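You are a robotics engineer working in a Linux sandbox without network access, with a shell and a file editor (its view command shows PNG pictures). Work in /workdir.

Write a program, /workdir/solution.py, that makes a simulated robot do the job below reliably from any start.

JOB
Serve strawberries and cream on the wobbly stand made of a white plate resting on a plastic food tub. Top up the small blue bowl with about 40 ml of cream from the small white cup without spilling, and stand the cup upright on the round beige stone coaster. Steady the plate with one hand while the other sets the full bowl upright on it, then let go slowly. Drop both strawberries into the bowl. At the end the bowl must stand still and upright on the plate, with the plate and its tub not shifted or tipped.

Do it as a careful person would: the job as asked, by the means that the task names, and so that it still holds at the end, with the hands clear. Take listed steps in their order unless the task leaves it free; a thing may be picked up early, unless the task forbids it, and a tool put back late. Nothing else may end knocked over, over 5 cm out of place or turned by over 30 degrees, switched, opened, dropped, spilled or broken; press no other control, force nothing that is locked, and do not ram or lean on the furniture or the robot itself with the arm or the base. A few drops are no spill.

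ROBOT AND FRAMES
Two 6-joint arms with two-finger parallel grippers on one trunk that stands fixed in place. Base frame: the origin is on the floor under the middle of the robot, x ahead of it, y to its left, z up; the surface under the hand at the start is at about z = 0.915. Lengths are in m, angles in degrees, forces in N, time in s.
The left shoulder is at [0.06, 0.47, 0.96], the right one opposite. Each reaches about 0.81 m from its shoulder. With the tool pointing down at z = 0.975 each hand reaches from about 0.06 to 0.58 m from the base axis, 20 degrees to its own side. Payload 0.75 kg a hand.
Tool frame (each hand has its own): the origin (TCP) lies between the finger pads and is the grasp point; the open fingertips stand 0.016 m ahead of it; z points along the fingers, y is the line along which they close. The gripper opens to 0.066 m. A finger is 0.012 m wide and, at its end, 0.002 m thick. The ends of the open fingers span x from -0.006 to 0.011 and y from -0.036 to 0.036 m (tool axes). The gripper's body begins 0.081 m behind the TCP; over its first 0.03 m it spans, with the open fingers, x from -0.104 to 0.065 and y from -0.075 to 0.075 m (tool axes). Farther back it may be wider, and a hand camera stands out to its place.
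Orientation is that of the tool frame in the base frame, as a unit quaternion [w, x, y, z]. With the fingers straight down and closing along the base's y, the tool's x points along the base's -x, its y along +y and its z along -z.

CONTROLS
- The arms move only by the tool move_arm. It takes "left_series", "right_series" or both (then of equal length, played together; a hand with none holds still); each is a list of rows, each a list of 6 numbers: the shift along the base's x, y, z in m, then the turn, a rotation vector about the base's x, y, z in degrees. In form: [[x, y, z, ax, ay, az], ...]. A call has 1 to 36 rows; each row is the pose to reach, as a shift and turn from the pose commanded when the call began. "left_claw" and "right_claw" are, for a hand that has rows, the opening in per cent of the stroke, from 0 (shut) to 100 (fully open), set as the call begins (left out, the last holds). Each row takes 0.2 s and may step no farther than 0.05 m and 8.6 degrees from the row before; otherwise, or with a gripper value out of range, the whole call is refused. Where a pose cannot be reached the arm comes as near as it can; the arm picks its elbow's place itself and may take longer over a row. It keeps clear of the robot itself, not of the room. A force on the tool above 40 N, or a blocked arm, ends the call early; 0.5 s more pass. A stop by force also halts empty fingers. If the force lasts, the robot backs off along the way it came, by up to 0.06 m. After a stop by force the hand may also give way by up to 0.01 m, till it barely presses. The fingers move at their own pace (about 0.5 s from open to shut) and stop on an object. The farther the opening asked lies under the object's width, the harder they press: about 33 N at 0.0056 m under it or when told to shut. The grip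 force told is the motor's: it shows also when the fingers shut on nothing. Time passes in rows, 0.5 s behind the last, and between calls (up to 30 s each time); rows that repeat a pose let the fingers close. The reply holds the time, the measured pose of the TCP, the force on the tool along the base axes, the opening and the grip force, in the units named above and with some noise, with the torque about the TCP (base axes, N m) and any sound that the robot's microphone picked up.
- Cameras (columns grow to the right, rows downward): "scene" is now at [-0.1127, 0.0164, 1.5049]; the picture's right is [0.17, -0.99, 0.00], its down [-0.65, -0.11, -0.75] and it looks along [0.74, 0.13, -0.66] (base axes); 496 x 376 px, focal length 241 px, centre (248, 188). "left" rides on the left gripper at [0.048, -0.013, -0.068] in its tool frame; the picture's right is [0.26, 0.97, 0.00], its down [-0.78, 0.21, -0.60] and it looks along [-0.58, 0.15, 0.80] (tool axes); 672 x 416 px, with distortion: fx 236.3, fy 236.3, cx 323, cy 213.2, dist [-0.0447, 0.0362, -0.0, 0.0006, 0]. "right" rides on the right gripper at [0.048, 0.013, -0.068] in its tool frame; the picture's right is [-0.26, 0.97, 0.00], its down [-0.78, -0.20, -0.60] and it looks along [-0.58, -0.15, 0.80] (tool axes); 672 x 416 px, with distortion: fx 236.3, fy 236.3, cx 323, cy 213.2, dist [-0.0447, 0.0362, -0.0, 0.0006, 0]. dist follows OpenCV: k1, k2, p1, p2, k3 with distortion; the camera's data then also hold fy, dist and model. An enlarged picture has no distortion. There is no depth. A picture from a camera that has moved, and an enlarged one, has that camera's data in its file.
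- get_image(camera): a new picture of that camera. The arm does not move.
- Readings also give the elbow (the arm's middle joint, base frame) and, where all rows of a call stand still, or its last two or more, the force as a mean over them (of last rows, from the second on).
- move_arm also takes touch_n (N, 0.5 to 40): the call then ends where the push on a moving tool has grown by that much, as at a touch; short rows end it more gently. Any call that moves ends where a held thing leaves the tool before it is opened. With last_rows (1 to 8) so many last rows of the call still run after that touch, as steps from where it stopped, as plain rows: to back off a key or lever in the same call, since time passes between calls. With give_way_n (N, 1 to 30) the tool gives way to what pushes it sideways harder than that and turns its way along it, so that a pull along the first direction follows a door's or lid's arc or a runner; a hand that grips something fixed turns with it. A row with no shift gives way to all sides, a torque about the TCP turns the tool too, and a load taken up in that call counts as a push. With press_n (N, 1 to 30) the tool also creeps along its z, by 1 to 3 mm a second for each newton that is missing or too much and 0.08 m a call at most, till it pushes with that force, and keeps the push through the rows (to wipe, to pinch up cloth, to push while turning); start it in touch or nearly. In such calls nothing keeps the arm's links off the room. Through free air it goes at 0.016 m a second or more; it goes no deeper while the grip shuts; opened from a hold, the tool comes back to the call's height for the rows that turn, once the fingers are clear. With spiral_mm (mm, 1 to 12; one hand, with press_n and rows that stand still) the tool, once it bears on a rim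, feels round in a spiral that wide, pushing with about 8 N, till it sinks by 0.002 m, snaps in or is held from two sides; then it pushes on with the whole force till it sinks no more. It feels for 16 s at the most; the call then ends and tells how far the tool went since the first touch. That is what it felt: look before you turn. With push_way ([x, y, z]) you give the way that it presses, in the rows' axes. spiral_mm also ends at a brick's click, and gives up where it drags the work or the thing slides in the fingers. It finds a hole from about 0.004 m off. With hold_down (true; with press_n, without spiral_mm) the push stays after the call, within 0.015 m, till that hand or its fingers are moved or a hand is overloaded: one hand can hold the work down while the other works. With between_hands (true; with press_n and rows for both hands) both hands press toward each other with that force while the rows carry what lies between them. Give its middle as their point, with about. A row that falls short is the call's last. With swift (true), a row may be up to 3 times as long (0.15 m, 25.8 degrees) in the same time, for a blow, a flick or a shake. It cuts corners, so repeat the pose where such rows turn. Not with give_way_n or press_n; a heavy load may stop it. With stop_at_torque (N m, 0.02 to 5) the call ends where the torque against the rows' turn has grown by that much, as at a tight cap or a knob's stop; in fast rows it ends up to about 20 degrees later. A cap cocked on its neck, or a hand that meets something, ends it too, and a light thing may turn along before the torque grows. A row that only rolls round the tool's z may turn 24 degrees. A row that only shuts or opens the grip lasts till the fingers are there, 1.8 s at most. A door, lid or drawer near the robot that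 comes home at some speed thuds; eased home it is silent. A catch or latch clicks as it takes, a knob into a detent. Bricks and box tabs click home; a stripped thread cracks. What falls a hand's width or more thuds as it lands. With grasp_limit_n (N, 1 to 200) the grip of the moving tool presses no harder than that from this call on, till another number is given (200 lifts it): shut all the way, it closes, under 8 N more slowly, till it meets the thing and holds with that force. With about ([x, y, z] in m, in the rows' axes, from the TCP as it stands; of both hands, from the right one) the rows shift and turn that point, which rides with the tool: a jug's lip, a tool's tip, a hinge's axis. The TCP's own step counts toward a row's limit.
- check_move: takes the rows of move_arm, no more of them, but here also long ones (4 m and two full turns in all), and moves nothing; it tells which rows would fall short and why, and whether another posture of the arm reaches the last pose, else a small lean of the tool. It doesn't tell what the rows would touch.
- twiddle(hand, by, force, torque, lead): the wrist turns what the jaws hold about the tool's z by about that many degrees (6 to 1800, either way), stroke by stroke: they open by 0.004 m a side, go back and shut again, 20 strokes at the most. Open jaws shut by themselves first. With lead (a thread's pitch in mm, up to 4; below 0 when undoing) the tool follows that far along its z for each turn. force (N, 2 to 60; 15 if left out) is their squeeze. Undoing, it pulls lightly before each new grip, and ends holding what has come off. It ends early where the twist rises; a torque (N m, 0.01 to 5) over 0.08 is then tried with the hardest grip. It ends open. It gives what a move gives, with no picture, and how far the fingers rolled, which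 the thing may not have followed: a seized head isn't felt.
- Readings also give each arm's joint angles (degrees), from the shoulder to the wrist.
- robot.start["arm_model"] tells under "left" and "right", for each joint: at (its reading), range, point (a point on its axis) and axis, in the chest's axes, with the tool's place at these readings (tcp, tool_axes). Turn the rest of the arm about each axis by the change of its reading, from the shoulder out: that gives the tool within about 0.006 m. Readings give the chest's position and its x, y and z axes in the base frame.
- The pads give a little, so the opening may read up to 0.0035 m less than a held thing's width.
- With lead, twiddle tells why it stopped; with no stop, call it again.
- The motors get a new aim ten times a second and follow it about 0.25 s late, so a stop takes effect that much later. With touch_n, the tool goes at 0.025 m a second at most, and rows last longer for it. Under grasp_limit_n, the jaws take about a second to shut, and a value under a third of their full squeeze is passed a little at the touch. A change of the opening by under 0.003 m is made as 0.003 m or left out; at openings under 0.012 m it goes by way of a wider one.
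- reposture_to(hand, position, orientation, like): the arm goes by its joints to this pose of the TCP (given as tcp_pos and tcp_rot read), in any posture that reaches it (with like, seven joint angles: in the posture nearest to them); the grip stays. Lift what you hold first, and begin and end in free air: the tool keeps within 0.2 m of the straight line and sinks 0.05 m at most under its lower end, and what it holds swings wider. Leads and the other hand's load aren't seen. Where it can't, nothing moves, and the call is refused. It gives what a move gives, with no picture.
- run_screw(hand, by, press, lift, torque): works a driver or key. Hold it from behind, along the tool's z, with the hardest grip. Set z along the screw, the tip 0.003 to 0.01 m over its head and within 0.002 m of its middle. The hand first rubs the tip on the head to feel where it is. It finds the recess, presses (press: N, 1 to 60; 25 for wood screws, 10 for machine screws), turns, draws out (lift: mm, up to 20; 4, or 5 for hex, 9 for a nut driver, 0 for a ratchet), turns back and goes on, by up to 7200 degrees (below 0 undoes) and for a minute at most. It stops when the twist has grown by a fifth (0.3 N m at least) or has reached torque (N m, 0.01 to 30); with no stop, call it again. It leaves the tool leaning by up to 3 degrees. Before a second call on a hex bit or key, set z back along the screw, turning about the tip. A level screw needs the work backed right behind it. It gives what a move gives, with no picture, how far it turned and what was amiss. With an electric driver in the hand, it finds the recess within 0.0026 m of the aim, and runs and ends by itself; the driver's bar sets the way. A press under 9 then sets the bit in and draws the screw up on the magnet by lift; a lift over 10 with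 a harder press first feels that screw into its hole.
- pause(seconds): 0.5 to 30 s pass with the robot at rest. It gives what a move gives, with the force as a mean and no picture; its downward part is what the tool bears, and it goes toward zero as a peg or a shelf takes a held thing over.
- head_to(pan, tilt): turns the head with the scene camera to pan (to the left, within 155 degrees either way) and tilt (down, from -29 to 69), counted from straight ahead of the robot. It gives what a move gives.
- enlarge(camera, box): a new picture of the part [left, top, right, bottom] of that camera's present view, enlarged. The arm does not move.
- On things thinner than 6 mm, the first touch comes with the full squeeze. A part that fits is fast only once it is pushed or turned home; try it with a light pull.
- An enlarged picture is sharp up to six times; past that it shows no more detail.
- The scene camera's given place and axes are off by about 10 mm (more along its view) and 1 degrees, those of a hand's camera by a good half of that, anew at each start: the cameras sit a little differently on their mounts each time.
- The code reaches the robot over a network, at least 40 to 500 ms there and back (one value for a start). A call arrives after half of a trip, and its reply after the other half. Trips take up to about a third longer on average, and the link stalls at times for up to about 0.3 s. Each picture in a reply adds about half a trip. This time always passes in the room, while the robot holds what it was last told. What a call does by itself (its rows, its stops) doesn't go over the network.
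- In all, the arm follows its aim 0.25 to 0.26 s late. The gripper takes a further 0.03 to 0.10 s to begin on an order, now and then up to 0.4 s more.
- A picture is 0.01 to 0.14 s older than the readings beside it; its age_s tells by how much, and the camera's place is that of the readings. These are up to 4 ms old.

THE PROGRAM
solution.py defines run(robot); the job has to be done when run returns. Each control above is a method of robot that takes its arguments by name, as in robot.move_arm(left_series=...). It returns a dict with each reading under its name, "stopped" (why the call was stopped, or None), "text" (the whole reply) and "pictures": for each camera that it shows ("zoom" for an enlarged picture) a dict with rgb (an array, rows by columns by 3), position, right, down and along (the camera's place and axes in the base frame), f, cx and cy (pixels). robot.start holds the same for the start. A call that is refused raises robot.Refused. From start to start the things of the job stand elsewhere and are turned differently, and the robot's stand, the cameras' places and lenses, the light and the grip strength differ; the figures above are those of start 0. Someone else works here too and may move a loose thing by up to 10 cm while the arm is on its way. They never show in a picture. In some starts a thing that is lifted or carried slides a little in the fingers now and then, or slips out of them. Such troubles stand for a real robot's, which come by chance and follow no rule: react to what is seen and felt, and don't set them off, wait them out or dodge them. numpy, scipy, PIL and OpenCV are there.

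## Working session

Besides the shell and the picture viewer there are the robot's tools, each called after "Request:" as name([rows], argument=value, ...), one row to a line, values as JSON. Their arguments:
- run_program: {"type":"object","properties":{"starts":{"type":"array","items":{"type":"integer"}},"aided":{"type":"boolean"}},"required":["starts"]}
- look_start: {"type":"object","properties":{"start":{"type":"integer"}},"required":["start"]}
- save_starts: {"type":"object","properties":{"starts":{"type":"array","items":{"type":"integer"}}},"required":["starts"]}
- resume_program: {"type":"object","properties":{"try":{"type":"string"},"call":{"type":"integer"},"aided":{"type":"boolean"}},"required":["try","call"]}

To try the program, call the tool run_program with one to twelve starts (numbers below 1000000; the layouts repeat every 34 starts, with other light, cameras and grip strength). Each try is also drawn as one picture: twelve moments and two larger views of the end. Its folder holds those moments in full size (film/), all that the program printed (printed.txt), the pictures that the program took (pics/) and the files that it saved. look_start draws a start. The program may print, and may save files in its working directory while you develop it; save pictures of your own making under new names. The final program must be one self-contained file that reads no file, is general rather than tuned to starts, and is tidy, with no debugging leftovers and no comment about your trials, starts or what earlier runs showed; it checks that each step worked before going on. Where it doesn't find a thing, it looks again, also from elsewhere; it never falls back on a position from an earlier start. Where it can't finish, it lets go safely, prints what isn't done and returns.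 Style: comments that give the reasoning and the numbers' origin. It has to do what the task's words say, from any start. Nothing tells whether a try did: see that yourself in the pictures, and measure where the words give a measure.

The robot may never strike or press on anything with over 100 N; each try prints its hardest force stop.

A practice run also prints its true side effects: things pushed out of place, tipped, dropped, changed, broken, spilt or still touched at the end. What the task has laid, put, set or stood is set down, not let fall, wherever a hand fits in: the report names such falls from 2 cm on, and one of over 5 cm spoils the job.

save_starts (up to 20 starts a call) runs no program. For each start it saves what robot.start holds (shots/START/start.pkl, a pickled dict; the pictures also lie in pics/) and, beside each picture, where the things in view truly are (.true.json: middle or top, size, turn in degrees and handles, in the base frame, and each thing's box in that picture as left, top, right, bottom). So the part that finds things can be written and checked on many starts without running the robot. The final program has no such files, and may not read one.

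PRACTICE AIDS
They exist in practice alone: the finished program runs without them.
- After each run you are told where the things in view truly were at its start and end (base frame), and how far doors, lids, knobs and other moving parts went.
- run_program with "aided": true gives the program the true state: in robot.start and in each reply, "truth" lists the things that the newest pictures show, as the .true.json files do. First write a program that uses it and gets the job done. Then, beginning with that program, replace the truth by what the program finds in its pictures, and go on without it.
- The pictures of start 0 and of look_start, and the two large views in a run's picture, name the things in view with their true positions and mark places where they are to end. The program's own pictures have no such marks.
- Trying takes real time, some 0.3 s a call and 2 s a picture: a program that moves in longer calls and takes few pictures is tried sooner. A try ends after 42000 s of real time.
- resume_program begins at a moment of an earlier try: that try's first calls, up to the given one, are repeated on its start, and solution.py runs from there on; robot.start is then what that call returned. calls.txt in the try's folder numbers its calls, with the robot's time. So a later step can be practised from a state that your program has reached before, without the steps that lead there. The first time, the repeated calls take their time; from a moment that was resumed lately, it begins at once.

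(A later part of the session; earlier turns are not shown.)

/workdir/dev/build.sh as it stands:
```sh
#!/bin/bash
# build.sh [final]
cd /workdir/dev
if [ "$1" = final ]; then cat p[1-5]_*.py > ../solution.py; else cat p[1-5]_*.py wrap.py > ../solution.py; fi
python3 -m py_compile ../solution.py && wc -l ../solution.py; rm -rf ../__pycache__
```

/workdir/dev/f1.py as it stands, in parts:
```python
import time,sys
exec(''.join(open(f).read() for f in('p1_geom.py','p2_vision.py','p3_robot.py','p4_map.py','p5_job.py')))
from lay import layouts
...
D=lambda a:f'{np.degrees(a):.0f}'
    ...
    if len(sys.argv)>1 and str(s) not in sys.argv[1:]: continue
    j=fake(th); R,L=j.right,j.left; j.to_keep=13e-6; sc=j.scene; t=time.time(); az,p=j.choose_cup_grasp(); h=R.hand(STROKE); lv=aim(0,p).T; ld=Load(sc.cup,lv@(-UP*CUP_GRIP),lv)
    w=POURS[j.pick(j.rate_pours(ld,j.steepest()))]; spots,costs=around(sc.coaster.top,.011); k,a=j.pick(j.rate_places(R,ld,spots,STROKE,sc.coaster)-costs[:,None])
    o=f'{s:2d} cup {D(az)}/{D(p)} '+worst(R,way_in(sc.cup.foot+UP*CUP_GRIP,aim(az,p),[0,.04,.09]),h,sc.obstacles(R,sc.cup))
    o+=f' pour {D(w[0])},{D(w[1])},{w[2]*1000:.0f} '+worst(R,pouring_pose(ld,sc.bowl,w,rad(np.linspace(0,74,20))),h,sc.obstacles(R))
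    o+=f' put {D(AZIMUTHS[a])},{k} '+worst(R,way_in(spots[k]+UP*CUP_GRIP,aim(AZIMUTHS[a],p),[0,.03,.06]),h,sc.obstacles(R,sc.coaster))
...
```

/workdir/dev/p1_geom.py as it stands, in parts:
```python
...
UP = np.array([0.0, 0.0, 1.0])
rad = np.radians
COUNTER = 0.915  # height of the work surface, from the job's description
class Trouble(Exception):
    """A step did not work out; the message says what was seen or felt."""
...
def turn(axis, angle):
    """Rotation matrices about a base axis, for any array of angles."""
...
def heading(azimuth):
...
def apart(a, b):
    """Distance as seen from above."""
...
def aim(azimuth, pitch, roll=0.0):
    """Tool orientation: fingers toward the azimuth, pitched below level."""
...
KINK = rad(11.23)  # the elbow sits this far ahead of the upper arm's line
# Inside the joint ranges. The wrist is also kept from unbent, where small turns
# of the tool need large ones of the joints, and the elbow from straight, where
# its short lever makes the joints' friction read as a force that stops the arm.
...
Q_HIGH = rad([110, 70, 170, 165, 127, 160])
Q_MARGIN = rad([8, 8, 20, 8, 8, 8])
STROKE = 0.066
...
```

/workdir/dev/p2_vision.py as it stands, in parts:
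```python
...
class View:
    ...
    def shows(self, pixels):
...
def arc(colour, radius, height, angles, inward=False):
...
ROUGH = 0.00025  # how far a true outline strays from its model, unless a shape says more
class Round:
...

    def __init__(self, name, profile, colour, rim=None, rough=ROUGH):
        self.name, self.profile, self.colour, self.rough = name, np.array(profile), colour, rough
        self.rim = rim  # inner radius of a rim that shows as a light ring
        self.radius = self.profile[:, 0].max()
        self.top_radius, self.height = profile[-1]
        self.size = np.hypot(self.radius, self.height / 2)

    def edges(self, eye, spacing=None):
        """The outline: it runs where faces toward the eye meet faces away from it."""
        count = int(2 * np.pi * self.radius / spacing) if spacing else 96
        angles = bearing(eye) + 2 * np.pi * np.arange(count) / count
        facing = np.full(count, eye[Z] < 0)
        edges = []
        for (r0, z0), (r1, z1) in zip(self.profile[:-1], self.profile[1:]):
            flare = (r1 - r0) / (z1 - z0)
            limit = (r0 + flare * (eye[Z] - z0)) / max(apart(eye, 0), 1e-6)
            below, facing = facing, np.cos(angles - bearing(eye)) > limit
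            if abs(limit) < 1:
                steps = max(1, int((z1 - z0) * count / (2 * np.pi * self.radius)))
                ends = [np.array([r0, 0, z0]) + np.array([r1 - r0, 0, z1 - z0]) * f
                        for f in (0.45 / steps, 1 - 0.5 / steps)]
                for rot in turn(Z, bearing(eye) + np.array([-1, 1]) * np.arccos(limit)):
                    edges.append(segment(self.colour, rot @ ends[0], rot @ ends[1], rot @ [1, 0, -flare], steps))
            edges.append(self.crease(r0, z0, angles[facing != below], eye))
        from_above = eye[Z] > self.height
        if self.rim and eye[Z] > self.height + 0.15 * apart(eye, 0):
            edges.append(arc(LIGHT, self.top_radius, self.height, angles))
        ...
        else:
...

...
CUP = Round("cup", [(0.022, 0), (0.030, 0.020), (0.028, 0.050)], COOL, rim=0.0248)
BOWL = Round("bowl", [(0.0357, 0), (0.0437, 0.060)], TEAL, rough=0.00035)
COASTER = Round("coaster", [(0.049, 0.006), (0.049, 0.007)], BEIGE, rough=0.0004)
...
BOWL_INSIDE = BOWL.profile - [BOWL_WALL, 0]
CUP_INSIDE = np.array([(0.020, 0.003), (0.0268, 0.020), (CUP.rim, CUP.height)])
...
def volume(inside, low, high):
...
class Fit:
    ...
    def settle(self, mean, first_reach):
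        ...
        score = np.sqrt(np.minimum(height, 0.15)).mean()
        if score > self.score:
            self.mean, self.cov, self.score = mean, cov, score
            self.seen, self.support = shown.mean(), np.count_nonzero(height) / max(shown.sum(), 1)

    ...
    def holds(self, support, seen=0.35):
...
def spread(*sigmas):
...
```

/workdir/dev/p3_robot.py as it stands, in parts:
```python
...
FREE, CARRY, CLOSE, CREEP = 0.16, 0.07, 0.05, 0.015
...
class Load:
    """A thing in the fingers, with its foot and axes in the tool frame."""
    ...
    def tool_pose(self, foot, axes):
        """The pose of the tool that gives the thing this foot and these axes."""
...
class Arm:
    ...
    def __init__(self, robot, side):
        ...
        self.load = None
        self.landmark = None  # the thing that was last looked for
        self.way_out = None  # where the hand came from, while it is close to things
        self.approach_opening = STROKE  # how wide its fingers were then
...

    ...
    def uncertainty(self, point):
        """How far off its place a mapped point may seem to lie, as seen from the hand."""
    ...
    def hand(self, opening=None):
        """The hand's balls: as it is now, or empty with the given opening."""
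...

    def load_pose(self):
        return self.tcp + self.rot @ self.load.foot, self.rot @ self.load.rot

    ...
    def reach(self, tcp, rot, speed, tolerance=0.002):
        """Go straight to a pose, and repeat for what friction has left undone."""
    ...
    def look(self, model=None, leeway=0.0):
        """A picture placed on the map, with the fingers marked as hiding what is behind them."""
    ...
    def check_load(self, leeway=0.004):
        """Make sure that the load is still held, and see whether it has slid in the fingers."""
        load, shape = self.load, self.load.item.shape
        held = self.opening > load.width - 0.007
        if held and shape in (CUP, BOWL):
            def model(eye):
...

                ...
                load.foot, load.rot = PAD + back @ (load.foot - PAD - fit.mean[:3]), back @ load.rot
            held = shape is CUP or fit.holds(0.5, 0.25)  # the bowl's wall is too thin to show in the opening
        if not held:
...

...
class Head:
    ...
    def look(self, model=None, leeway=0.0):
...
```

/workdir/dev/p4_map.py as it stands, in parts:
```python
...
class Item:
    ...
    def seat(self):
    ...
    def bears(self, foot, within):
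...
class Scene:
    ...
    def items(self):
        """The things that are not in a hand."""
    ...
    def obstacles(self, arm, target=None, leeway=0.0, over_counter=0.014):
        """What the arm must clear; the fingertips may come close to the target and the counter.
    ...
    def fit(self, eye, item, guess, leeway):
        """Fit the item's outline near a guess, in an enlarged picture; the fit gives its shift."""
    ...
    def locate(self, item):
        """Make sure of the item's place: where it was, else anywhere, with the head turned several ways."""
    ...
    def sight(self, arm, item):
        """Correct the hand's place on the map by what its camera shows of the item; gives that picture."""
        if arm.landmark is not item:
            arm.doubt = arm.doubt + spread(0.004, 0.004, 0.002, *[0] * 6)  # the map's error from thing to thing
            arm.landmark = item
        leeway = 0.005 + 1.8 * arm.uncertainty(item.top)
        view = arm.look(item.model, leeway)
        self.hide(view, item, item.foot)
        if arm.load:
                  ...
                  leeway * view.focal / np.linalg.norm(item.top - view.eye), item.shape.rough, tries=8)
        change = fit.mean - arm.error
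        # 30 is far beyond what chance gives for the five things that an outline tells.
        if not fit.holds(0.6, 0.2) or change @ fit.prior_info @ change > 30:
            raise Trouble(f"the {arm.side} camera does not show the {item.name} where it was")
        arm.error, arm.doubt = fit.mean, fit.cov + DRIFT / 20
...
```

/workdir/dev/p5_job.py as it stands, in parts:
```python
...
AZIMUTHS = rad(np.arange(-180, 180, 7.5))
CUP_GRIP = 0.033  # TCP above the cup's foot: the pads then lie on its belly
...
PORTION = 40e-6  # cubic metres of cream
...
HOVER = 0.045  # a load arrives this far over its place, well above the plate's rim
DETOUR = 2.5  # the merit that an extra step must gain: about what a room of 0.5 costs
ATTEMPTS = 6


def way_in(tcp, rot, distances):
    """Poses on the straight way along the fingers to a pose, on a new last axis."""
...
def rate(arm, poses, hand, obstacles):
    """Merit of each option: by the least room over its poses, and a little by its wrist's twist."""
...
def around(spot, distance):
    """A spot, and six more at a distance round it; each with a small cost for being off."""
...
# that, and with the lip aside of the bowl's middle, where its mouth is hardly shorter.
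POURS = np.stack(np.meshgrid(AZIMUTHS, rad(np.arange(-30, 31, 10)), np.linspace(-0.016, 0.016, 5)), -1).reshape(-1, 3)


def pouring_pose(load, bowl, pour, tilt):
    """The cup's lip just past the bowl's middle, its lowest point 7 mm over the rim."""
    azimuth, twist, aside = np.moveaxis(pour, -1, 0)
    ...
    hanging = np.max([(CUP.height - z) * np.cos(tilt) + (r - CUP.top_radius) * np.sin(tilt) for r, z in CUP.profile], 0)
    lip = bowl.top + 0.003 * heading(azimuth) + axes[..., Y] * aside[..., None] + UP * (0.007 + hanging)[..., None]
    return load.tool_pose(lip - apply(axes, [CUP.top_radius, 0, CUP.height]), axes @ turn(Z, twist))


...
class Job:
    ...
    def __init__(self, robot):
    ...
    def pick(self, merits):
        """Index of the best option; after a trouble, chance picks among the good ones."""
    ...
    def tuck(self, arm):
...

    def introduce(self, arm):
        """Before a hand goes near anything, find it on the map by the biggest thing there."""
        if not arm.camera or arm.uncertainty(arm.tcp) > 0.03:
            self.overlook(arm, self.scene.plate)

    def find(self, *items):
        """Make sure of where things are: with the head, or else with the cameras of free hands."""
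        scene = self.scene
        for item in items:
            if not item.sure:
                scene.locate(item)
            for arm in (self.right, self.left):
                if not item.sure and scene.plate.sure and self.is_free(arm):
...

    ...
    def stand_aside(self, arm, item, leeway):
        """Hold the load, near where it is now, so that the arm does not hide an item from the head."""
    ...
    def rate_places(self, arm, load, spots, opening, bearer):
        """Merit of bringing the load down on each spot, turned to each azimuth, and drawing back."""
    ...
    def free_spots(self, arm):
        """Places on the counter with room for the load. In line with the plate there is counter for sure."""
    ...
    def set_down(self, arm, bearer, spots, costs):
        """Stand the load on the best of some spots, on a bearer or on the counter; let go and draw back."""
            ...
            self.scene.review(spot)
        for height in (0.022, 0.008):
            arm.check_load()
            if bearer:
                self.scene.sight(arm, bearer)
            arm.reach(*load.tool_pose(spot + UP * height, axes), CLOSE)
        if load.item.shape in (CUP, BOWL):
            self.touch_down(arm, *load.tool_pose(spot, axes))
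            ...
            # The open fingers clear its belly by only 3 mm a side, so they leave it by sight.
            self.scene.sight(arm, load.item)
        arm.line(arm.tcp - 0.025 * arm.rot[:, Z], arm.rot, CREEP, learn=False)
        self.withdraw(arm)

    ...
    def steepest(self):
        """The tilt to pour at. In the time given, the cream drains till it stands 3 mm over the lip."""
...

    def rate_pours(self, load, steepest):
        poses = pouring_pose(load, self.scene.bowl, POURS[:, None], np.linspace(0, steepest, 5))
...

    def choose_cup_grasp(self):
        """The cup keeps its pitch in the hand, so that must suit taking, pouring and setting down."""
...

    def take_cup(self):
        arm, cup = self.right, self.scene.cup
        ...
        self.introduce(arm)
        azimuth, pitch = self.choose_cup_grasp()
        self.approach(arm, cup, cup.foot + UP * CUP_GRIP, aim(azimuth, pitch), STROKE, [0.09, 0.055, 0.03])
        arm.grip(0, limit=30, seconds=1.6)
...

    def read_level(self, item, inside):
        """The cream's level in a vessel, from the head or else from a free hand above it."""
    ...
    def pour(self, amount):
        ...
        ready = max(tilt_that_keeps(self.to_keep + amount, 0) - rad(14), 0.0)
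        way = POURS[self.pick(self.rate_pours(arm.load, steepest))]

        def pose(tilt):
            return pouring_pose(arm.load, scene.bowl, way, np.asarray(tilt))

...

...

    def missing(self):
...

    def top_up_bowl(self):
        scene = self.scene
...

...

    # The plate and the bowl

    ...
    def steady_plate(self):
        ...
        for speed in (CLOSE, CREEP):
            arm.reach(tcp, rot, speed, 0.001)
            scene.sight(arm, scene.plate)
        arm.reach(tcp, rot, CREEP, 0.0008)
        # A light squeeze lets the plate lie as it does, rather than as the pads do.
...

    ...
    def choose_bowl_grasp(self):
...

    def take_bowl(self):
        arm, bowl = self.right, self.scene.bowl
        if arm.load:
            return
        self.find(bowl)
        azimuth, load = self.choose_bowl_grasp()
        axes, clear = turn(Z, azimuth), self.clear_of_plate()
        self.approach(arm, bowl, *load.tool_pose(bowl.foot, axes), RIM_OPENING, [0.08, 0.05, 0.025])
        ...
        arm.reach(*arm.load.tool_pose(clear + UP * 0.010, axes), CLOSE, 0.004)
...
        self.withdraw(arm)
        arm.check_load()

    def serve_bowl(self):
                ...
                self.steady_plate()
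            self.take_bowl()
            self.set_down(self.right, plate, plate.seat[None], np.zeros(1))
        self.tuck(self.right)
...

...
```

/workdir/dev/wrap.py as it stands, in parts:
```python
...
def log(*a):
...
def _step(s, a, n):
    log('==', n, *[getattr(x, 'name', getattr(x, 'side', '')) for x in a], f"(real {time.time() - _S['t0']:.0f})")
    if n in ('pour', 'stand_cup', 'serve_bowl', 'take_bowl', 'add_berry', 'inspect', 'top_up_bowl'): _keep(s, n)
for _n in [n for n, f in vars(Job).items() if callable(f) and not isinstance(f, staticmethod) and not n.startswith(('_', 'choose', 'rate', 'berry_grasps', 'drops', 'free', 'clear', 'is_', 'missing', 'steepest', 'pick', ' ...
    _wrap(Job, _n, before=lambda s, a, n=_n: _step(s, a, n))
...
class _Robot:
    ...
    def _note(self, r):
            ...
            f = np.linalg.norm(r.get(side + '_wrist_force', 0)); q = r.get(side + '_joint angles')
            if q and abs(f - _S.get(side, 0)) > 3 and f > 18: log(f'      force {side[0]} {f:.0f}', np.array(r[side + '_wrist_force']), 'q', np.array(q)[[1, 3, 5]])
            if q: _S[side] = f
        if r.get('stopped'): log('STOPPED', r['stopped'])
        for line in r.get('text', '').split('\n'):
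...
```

View /workdir/pics/a.png

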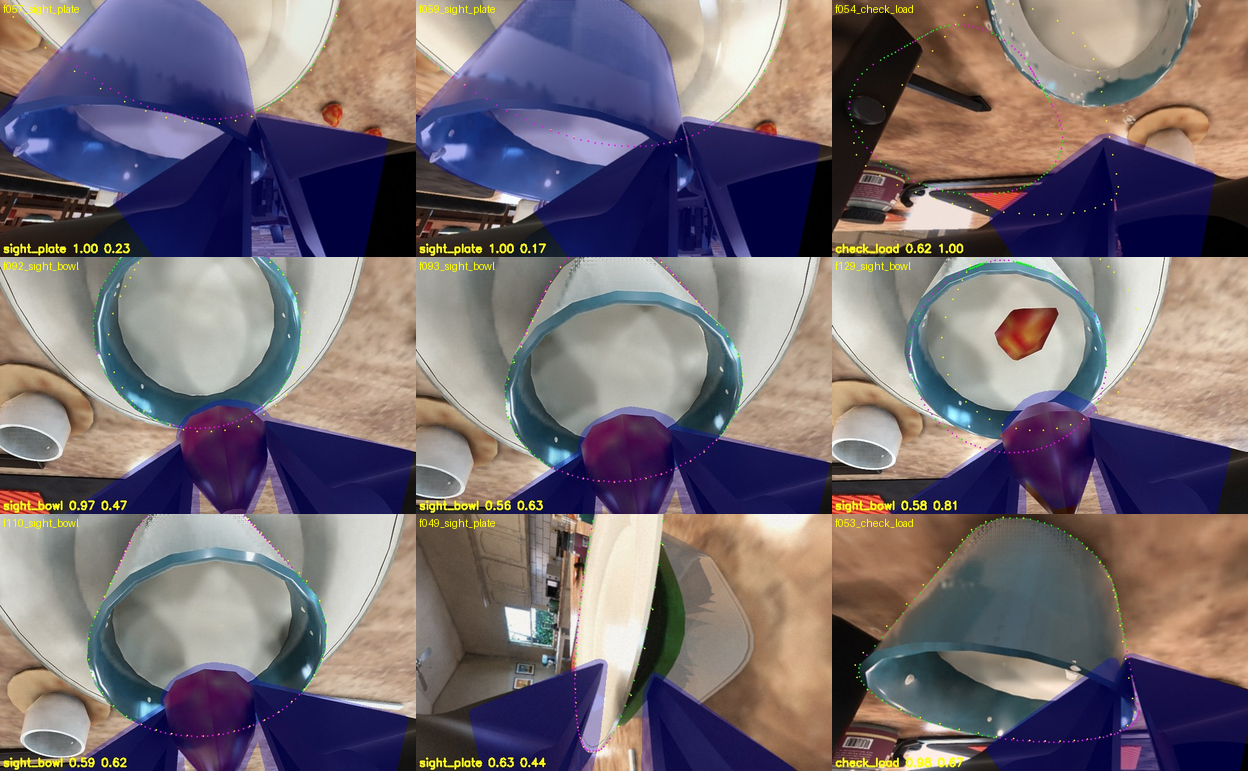

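```bash
cd /workdir/dev && python3 - <<'E'
def rep(a,b):
    global s
    assert s.count(a)==1,(s.count(a),a)
    s=s.replace(a,b)
s=open('p1_geom.py').read()
rep('''# Inside the joint ranges. The wrist is also kept from unbent, where small turns
# of the tool need large ones of the joints, and the elbow from straight, where
# its short lever makes the joints' friction read as a force that stops the arm.
Q_LOW = rad([-110, -95, 22, -165, 10, -160])''','''# Inside the joint ranges. The wrist is also kept from unbent, where small turns of the
# tool need large ones of the joints, and the elbow from straight: the joints' friction
# reads as up to 22 N / sin(bend), which reaches the 40 N stop under 45 degrees.
Q_LOW = rad([-110, -95, 31, -165, 10, -160])''')
rep("Q_MARGIN = rad([8, 8, 20,","Q_MARGIN = rad([8, 8, 15,")
open('p1_geom.py','w').write(s)

s=open('p2_vision.py').read()
rep('''    def __init__(self, name, profile, colour, rim=None, rough=ROUGH):
        self.name, self.profile, self.colour, self.rough = name, np.array(profile), colour, rough
        self.rim = rim  # inner radius of a rim that shows as a light ring
''','''    def __init__(self, name, profile, colour, rim=None, glazed=False, rough=ROUGH):
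        self.name, self.profile, self.colour, self.rough = name, np.array(profile), colour, rough
        self.rim = rim  # inner radius of a rim that shows as a light ring
        self.glazed = glazed
''')
rep('''        facing = np.full(count, eye[Z] < 0)
''','''        if self.glazed and eye[Z] - self.height > np.tan(rad(60)) * (apart(eye, 0) - self.top_radius) > -np.inf:
            # From so steeply above, the wall mirrors what is around it, and only the rim shows.
            return [arc(self.colour, self.top_radius, self.height, angles)]
        facing = np.full(count, eye[Z] < 0)
'''.replace(" > -np.inf",""))
rep('''TEAL, rough=0.00035)''','''TEAL, glazed=True, rough=0.00035)''')
rep('''        if score > self.score:
            self.mean''','''        # A squared distance of 30 from the prior is far beyond chance for the five things an outline tells.
        if score > self.score and (mean - self.prior) @ self.prior_info @ (mean - self.prior) < 30:
            self.mean''')
open('p2_vision.py','w').write(s)

s=open('p3_robot.py').read()
rep('''        held = self.opening > load.width - 0.007
''','''        held = self.opening > max(load.width - 0.007, 0.0007)
''')
rep('''            held = shape is CUP or fit.holds(0.5, 0.25)  # the bowl's wall is too thin to show in the opening''',
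    '''            held = shape is CUP or fit.holds(0.5, 0.25)  # the bowl's thin wall hardly shows in the opening''')
open('p3_robot.py','w').write(s)

s=open('p4_map.py').read()
rep('''        if arm.landmark is not item:
            arm.doubt = arm.doubt + spread(0.004, 0.004, 0.002, *[0] * 6)  # the map's error from thing to thing
            arm.landmark = item
''','''        if arm.landmark is not item:
            # The map errs from thing to thing, the more the farther they are apart.
            off = 0.003 + 0.025 * apart(item.foot, arm.looked_at)
            arm.doubt = arm.doubt + spread(off, off, 0.002, *[0] * 6)
        arm.landmark, arm.looked_at = item, item.foot
''')
rep('''        change = fit.mean - arm.error
        # 30 is far beyond what chance gives for the five things that an outline tells.
        if not fit.holds(0.6, 0.2) or change @ fit.prior_info @ change > 30:
''','''        if not (fit.holds(0.6, 0.25) or fit.holds(0.75, 0.1)):
''')
open('p4_map.py','w').write(s)
s=open('p3_robot.py').read()
rep('''        self.landmark = None  # the thing that was last looked for
''','''        self.landmark, self.looked_at = None, self.base  # the thing that was last looked for, and where
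''')
open('p3_robot.py','w').write(s)

s=open('p5_job.py').read()
rep('''        for height in (0.022, 0.008):
            arm.check_load()
            if bearer:
                self.scene.sight(arm, bearer)
            arm.reach(*load.tool_pose(spot + UP * height, axes), CLOSE)
''','''        for height, look in ((0.022, self.scene.sight), (0.008, self.glance)):
            arm.check_load()
            if bearer:
                look(arm, bearer)
            arm.reach(*load.tool_pose(spot + UP * height, axes), CLOSE)
''')
rep('''    def introduce(self, arm):''','''    def glance(self, arm, item):
        """A further look from so close that little of the item may show; the move can do without it."""
        with contextlib.suppress(Trouble):
            self.scene.sight(arm, item)

    def introduce(self, arm):''')
rep('''            self.scene.sight(arm, load.item)
''','''            self.glance(arm, load.item)
''')
rep('''            arm.reach(tcp, rot, speed, 0.001)
            scene.sight(arm, scene.plate)
''','''            arm.reach(tcp, rot, speed, 0.001)
            self.glance(arm, scene.plate)
''')
rep('''def pouring_pose(load, bowl, pour, tilt):
    """The cup's lip just past the bowl's middle, its lowest point 7 mm over the rim."""''','''def cup_grip(cup, pitch):
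    return Load(cup, -UP * CUP_GRIP @ aim(0, pitch), aim(0, pitch).T)


def pouring_pose(load, bowl_foot, pour, tilt):
    """The cup's lip just past the bowl's middle, its lowest point 7 mm over the rim."""''')
rep('''    lip = bowl.top + 0.003 * heading(azimuth) + axes[..., Y] * aside[..., None] + UP * (0.007 + hanging)[..., None]
''','''    lip = (bowl_foot + 0.003 * heading(azimuth) + axes[..., Y] * aside[..., None]
           + UP * (BOWL.height + 0.007 + hanging)[..., None])
''')
a=s.index("    def rate_pours"); b=s.index("    def take_cup")
s=s[:a]+'''    def rate_pours(self, load, bowl_foot, pours=POURS):
        poses = pouring_pose(load, bowl_foot, pours[:, None], np.linspace(0, self.steepest(), 5))
        merits = rate(self.right, poses, self.right.hand(2 * CUP.radius), self.scene.obstacles(self.right))
        return merits - pours ** 2 @ [0, 2, 2000]

    def cup_grasps(self):
        """The best pitch to hold the cup at, and the merit of taking it from each azimuth.

        The cup keeps its pitch in the hand, so that must suit taking, pouring and setting down.
        """
        arm, scene, options = self.right, self.scene, []
        spots, costs = around(scene.coaster.seat, 0.011)
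        for pitch in rad([36, 39, 42, 46, 50, 55, 62]):
            load = cup_grip(scene.cup, pitch)
            takes = rate(arm, way_in(*load.tool_pose(scene.cup.foot, turn(Z, AZIMUTHS)), [0, 0.04, 0.09]),
                         arm.hand(STROKE), scene.obstacles(arm, scene.cup))
            pour = self.rate_pours(load, scene.bowl.foot).max() if self.needs_cream() else 0
            put = np.max(self.rate_places(arm, load, spots, STROKE, scene.coaster) - costs[:, None])
            options.append((takes.max() + max(pour, -2 * DETOUR) + put, pitch, takes))
        return max(options, key=lambda option: option[0])[1:]

'''+s[b:]
rep('''        azimuth, pitch = self.choose_cup_grasp()
''','''        pitch, merits = self.cup_grasps()
        azimuth = AZIMUTHS[self.pick(merits)]
''')
rep('''self.rate_pours(arm.load, steepest))]''','''self.rate_pours(arm.load, scene.bowl.foot))]''')
rep('''pouring_pose(arm.load, scene.bowl, way,''','''pouring_pose(arm.load, scene.bowl.foot, way,''')
a=s.index("    def top_up_bowl"); b=s.index("    # The plate and the bowl")
s=s[:a]+'''    def needs_cream(self):
        return self.missing() > 6e-6  # within 6 ml is "about" right, and so little could not be poured cleanly

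    def make_room_to_pour(self):
        """Where the bowl stands too tight to pour into, stand it on a freer part of the counter."""
        arm, scene = self.right, self.scene
        if not arm.holds(scene.bowl):
            if not arm.load:
                self.find(scene.cup)
            grip = arm.load or cup_grip(scene.cup, self.cup_grasps()[0])
            if self.rate_pours(grip, scene.bowl.foot).max() > -DETOUR:
                return
            if arm.load:
                self.set_down(arm, scene.coaster, *around(scene.coaster.seat, 0.011))
            self.take_bowl()
        spots, straight = self.free_spots(arm), POURS[np.all(POURS[:, 1:] == 0, 1)]
        merits = self.rate_pours(cup_grip(scene.cup, rad(45)), spots[:, None, None], straight).max(1)
        crowding = sum(np.maximum(0.15 - apart(spots, item.foot), 0) for item in (scene.cup, scene.coaster))
        self.set_down(arm, None, spots, 5 * apart(spots, arm.load_pose()[0]) + 50 * crowding - merits)
        self.tuck(arm)
        self.find(scene.bowl)

    def top_up_bowl(self):
        arm, scene = self.right, self.scene
        self.find(scene.plate, scene.coaster, scene.bowl)
        if self.to_keep is None:
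            self.find(scene.cup)
            self.first_level = self.level = self.read_level(scene.bowl, BOWL_INSIDE)
            self.to_keep = volume(CUP_INSIDE, CUP_INSIDE[0, 1], self.read_level(scene.cup, CUP_INSIDE)) - PORTION
        while self.needs_cream():
            if not self.poured:
                if self.to_keep < -PORTION / 2:
                    raise Trouble("the cup has run out of cream")
                self.introduce(arm)
                self.make_room_to_pour()
                self.take_cup()
                self.pour(self.missing())
            if arm.load:
                self.stand_aside(arm, scene.bowl, 0.01)
            self.level = self.read_level(scene.bowl, BOWL_INSIDE)
            self.to_keep -= self.missing()
            self.poured = False
        print(f"Poured {(PORTION - self.missing()) * 1e6:.0f} ml of cream.")

    def stand_cup(self):
        arm, cup, coaster = self.right, self.scene.cup, self.scene.coaster
        within = COASTER.radius - CUP.profile[0, 0] - 0.005
        if not coaster.bears(cup.foot, within):
            self.take_cup()
            self.find(coaster)
            self.set_down(arm, coaster, *around(coaster.seat, 0.011))
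        self.tuck(arm)
        self.find(cup)
        if not coaster.bears(cup.foot, within):
            raise Trouble("the cup does not stand on the coaster")

'''+s[b:]
rep('''        for item in items:
            if not item.sure:
                scene.locate(item)
''','''        for item in (item for item in items if item in scene.items()):
            if not item.sure:
                scene.locate(item)
''')
rep('''        if not arm.camera or arm.uncertainty(arm.tcp) > 0.03:
''','''        if not arm.load and (not arm.camera or arm.uncertainty(arm.tcp) > 0.03):
''')
rep('''        arm.way_out = arm.load.tool_pose(np.append(clear[:2], self.scene.plate.seat[Z] + HOVER), axes)
''','''        arm.way_out = arm.load.tool_pose(np.append(clear[:2], goal_height + HOVER), axes)
''')
rep('''    def take_bowl(self):
''','''    def take_bowl(self, goal_height):
''')
rep('''            self.take_bowl()
        spots, straight''','''            self.take_bowl(COUNTER)
        spots, straight''')
rep('''            self.take_bowl()
            self.set_down(self.right''','''            self.take_bowl(plate.seat[Z])
            self.set_down(self.right''')
rep('''POURS = np.stack(np.meshgrid(AZIMUTHS, rad(np.arange(-30, 31, 10)), np.linspace(-0.016, 0.016, 5)), -1).reshape(-1, 3)''',
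'''POURS = np.stack(np.meshgrid(AZIMUTHS, rad(10) * np.arange(-3, 4), 0.008 * np.arange(-2, 3)), -1).reshape(-1, 3)''')
open('p5_job.py','w').write(s)
s=open('p3_robot.py').read()
rep('''    def load_pose(self):''','''    def holds(self, item):
        return bool(self.load) and self.load.item is item

    def load_pose(self):''')
open('p3_robot.py','w').write(s)

s=open('wrap.py').read()
rep("'berry_grasps',","'berry_grasps', 'cup_grasps', 'needs', 'glance',")
rep("and f > 18:","and f > 31:")
rep("    if n in ('pour',","    if n in ('make_room_to_pour', 'pour',")
rep("        if r.get('stopped'): log('STOPPED', r['stopped'])","        if r.get('stopped'): log('STOPPED', r['stopped'], [(r[s + '_gripper_width'], r[s + '_grasp_force']) for s in ('left', 'right')])")
open('wrap.py','w').write(s)
s=open('f1.py').read()
rep("j.to_keep=13e-6; sc=j.scene; t=time.time(); az,p=j.choose_cup_grasp();","j.to_keep=13e-6; j.first_level=j.level=.027; sc=j.scene; t=time.time(); p,m=j.cup_grasps(); az=AZIMUTHS[m.argmax()];")
rep("w=POURS[j.pick(j.rate_pours(ld,j.steepest()))];","pm=j.rate_pours(ld,sc.bowl.foot); w=POURS[pm.argmax()];")
rep("o=f'{s:2d} cup {D(az)}/{D(p)} '","o=f'{s:2d} [{m.max():.1f} {pm.max():.1f}] cup {D(az)}/{D(p)} '")
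rep("pouring_pose(ld,sc.bowl,w","pouring_pose(ld,sc.bowl.foot,w")
open('f1.py','w').write(s)
E
python3 f1.py 2>&1 | cut -c1-130 | tail -n +5 | grep -v "^      "
```

```text
 0 [-0.7 -3.0] cup -22/39 tv:1.0 e79 pour 7,-10,16 tv:0.6 e49 put 22,0 tv:1.3 e85 | plate -120/13 joints:1.8 e58 | bowl 7 -5/59 s-
 2 [-0.6 -0.1] cup -60/42 tv:0.9 e62 pour 7,0,0 tv:1.3 e58 put 7,1 plate:1.1 e85 | plate -112/13 counter:2.1 e69 | bowl 45 32/59 s
 3 [-0.2 -0.6] cup -53/42 cup:1.2 e50 pour -7,0,0 tv:1.0 e47 put -7,6 plate:0.9 e69 | plate -120/13 joints:1.8 e58 | bowl 53 40/59
 4 [-0.6 -0.8] cup -53/42 tv:1.0 e58 pour 38,-20,8 joints:1.0 e47 put 22,0 plate:1.5 e70 | plate -68/13 counter:2.1 e93 | bowl 38 
 5 [-0.7 -7.2] cup -38/42 tv:0.9 e46 pour 53,-30,16 joints:0.4 e37 put 0,1 plate:0.9 e61 | plate -68/13 counter:2.1 e93 | bowl 30 
 6 [-0.2 -0.1] cup -45/55 cup:1.2 e76 pour -30,0,0 joints:1.6 e69 put 15,0 plate:1.8 e66 | plate -75/13 counter:1.9 e67 | bowl 7 2
 7 [-0.1 -0.1] cup -38/46 cup:1.2 e64 pour 38,-10,0 tv:1.3 e67 put 22,0 plate:1.6 e66 | plate -68/13 counter:2.1 e93 | bowl 38 25/
 8 [-0.4 -0.1] cup -68/46 tv:1.0 e60 pour -7,0,0 tv:1.4 e64 put 0,1 plate:1.3 e87 | plate -112/13 joints:1.8 e58 | bowl 45 25/69 s
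 9 [-0.2 -0.0] cup -60/42 cup:1.2 e53 pour 30,0,0 joints:1.4 e72 put 22,0 plate:1.5 e70 | plate -68/13 counter:2.1 e93 | bowl 38 2
10 [-0.2 -0.1] cup -38/42 tv:1.2 e55 pour 22,0,0 joints:1.5 e61 put 22,0 plate:1.5 e78 | plate -105/13 counter:2.1 e66 | bowl 30 4
11 [-0.1 -0.1] cup -45/46 cup:1.2 e56 pour -7,0,0 joints:1.5 e60 put 22,0 plate:1.6 e66 | plate -68/13 counter:2.1 e93 | bowl 15 2
12 [-0.2 -0.3] cup -45/42 cup:1.2 e57 pour 0,10,-8 plate:1.3 e54 put 22,0 bowl:1.1 e83 | plate -120/13 joints:1.8 e58 | bowl 60 47
13 [-0.2 -0.1] cup -53/46 cup:1.2 e58 pour 38,-10,0 tv:1.5 e75 put 22,0 cup:1.6 e66 | plate -68/13 counter:2.1 e93 | bowl 38 25/59
14 [-0.2 -1.4] cup -38/42 cup:1.2 e77 pour 0,-20,8 tv:0.9 e64 put 22,0 joints:1.2 e91 | plate -112/13 counter:2.1 e69 | bowl 7 -12
15 [-0.2 -0.0] cup -38/42 cup:1.2 e57 pour 45,0,0 joints:1.5 e82 put 22,0 tv:1.3 e83 | plate -120/13 joints:1.8 e58 | bowl 60 47/5
16 [-0.2 -0.1] cup -38/50 cup:1.2 e56 pour 98,0,0 tv:1.4 e64 put 15,0 plate:1.4 e73 | plate -120/13 joints:1.8 e58 | bowl 45 58/59
17 [-0.5 -1.6] cup -53/50 joints:0.9 e45 pour 68,-30,16 bowl:0.9 e49 put 30,0 bowl:1.3 e60 | plate -68/13 counter:2.1 e93 | bowl 3
18 [-0.2 -0.2] cup -45/46 cup:1.2 e86 pour 7,-10,0 tv:1.2 e73 put 22,0 joints:1.5 e95 | plate -112/13 joints:1.8 e58 | bowl 38 18/
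19 [-0.2 -0.1] cup -45/39 cup:1.2 e61 pour 30,0,0 joints:1.4 e54 put 22,0 tv:1.3 e85 | plate -120/13 joints:1.8 e58 | bowl 60 47/5
22 [-0.2 -0.1] cup -53/46 cup:1.2 e58 pour -7,0,0 joints:1.5 e58 put 22,0 plate:1.6 e66 | plate -68/13 counter:2.1 e93 | bowl 15 2
23 [-0.2 -0.8] cup -53/46 cup:1.2 e81 pour -7,-10,8 tv:0.9 e66 put 22,0 joints:1.5 e95 | plate -112/13 joints:1.8 e58 | bowl 38 1/
25 [-0.8 -0.0] cup -60/39 tv:0.8 e76 pour 60,0,0 joints:1.5 e83 put 7,6 plate:1.0 e98 | plate -112/13 joints:1.8 e58 | bowl 38 50/
26 [-0.1 -0.2] cup -30/42 cup:1.2 e58 pour 15,0,8 tv:1.3 e61 put 22,0 plate:1.5 e78 | plate -105/13 counter:2.1 e66 | bowl 45 32/5
28 [-0.1 -0.0] cup -30/46 cup:1.2 e58 pour 38,0,0 joints:1.5 e70 put 22,0 plate:1.6 e66 | plate -68/13 counter:2.1 e93 | bowl 38 2
29 [-0.5 -0.3] cup -53/42 tv:1.0 e61 pour -7,0,0 joints:1.2 e49 put 0,1 plate:0.9 e70 | plate -120/13 joints:1.8 e58 | bowl 53 40/
30 [-2.9 -1.2] cup -68/36 tv:0.5 e54 pour 0,-10,16 tv:0.8 e56 put 15,6 plate:1.4 e86 | plate -120/13 joints:1.8 e58 | bowl 15 2/59
31 [-0.2 -0.1] cup -30/46 cup:1.2 e69 pour 38,-10,0 tv:1.3 e72 put 15,0 plate:1.1 e77 | plate -120/13 joints:1.8 e58 | bowl 53 40/
32 [-0.3 -0.1] cup -53/39 tv:1.1 e63 pour 0,0,0 plate:1.3 e54 put 22,0 tv:1.3 e85 | plate -120/13 joints:1.8 e58 | bowl 60 47/59 s
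33 [-3.5 -0.1] cup -53/39 tv:0.4 e72 pour 15,0,0 plate:1.5 e55 put 22,1 bowl:0.7 e91 | plate -112/13 counter:2.1 e69 | bowl 53 40/
34 [-0.7 -3.0] cup -22/39 tv:1.0 e79 pour 7,-10,16 tv:0.6 e49 put 22,0 tv:1.3 e85 | plate -120/13 joints:1.8 e58 | bowl 7 -5/59 s-
35 [-0.5 -0.1] cup -53/39 tv:0.9 e56 pour 68,0,0 joints:2.0 e72 put 22,0 tv:1.3 e85 | plate -120/13 joints:1.8 e58 | bowl 38 50/59
```

```bash
cd /workdir/dev && python3 - <<'E'
def rep(a,b):
    global s
    assert s.count(a)==1,(s.count(a),a)
    s=s.replace(a,b)
s=open('p5_job.py').read()
rep("max(pour, -2 * DETOUR)","max(pour, TOO_TIGHT)")
rep(".max() > -DETOUR:",".max() > TOO_TIGHT:")
rep('''ATTEMPTS = 6
''','''TOO_TIGHT = -4.0  # the merit of a room of 0.35, which is about 10 mm to the television
ATTEMPTS = 6
''')
rep('''                self.introduce(arm)
                self.make_room_to_pour()''','''                self.make_room_to_pour()''')
rep('''        self.find(bowl)
        azimuth, load = self.choose_bowl_grasp()''','''        self.find(bowl)
        self.introduce(arm)
        azimuth, load = self.choose_bowl_grasp()''')
rep('''        for item in (item for item in items if item in scene.items()):
''','''        for item in items:
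            if any(arm.holds(item) for arm in self.arms):
                continue
''')
rep("        if not arm.load and (not arm.camera or arm.uncertainty(arm.tcp) > 0.03):","        if not arm.camera or arm.uncertainty(arm.tcp) > 0.03:")
open('p5_job.py','w').write(s)
E
./build.sh
```

```text
1960 ../solution.py
```

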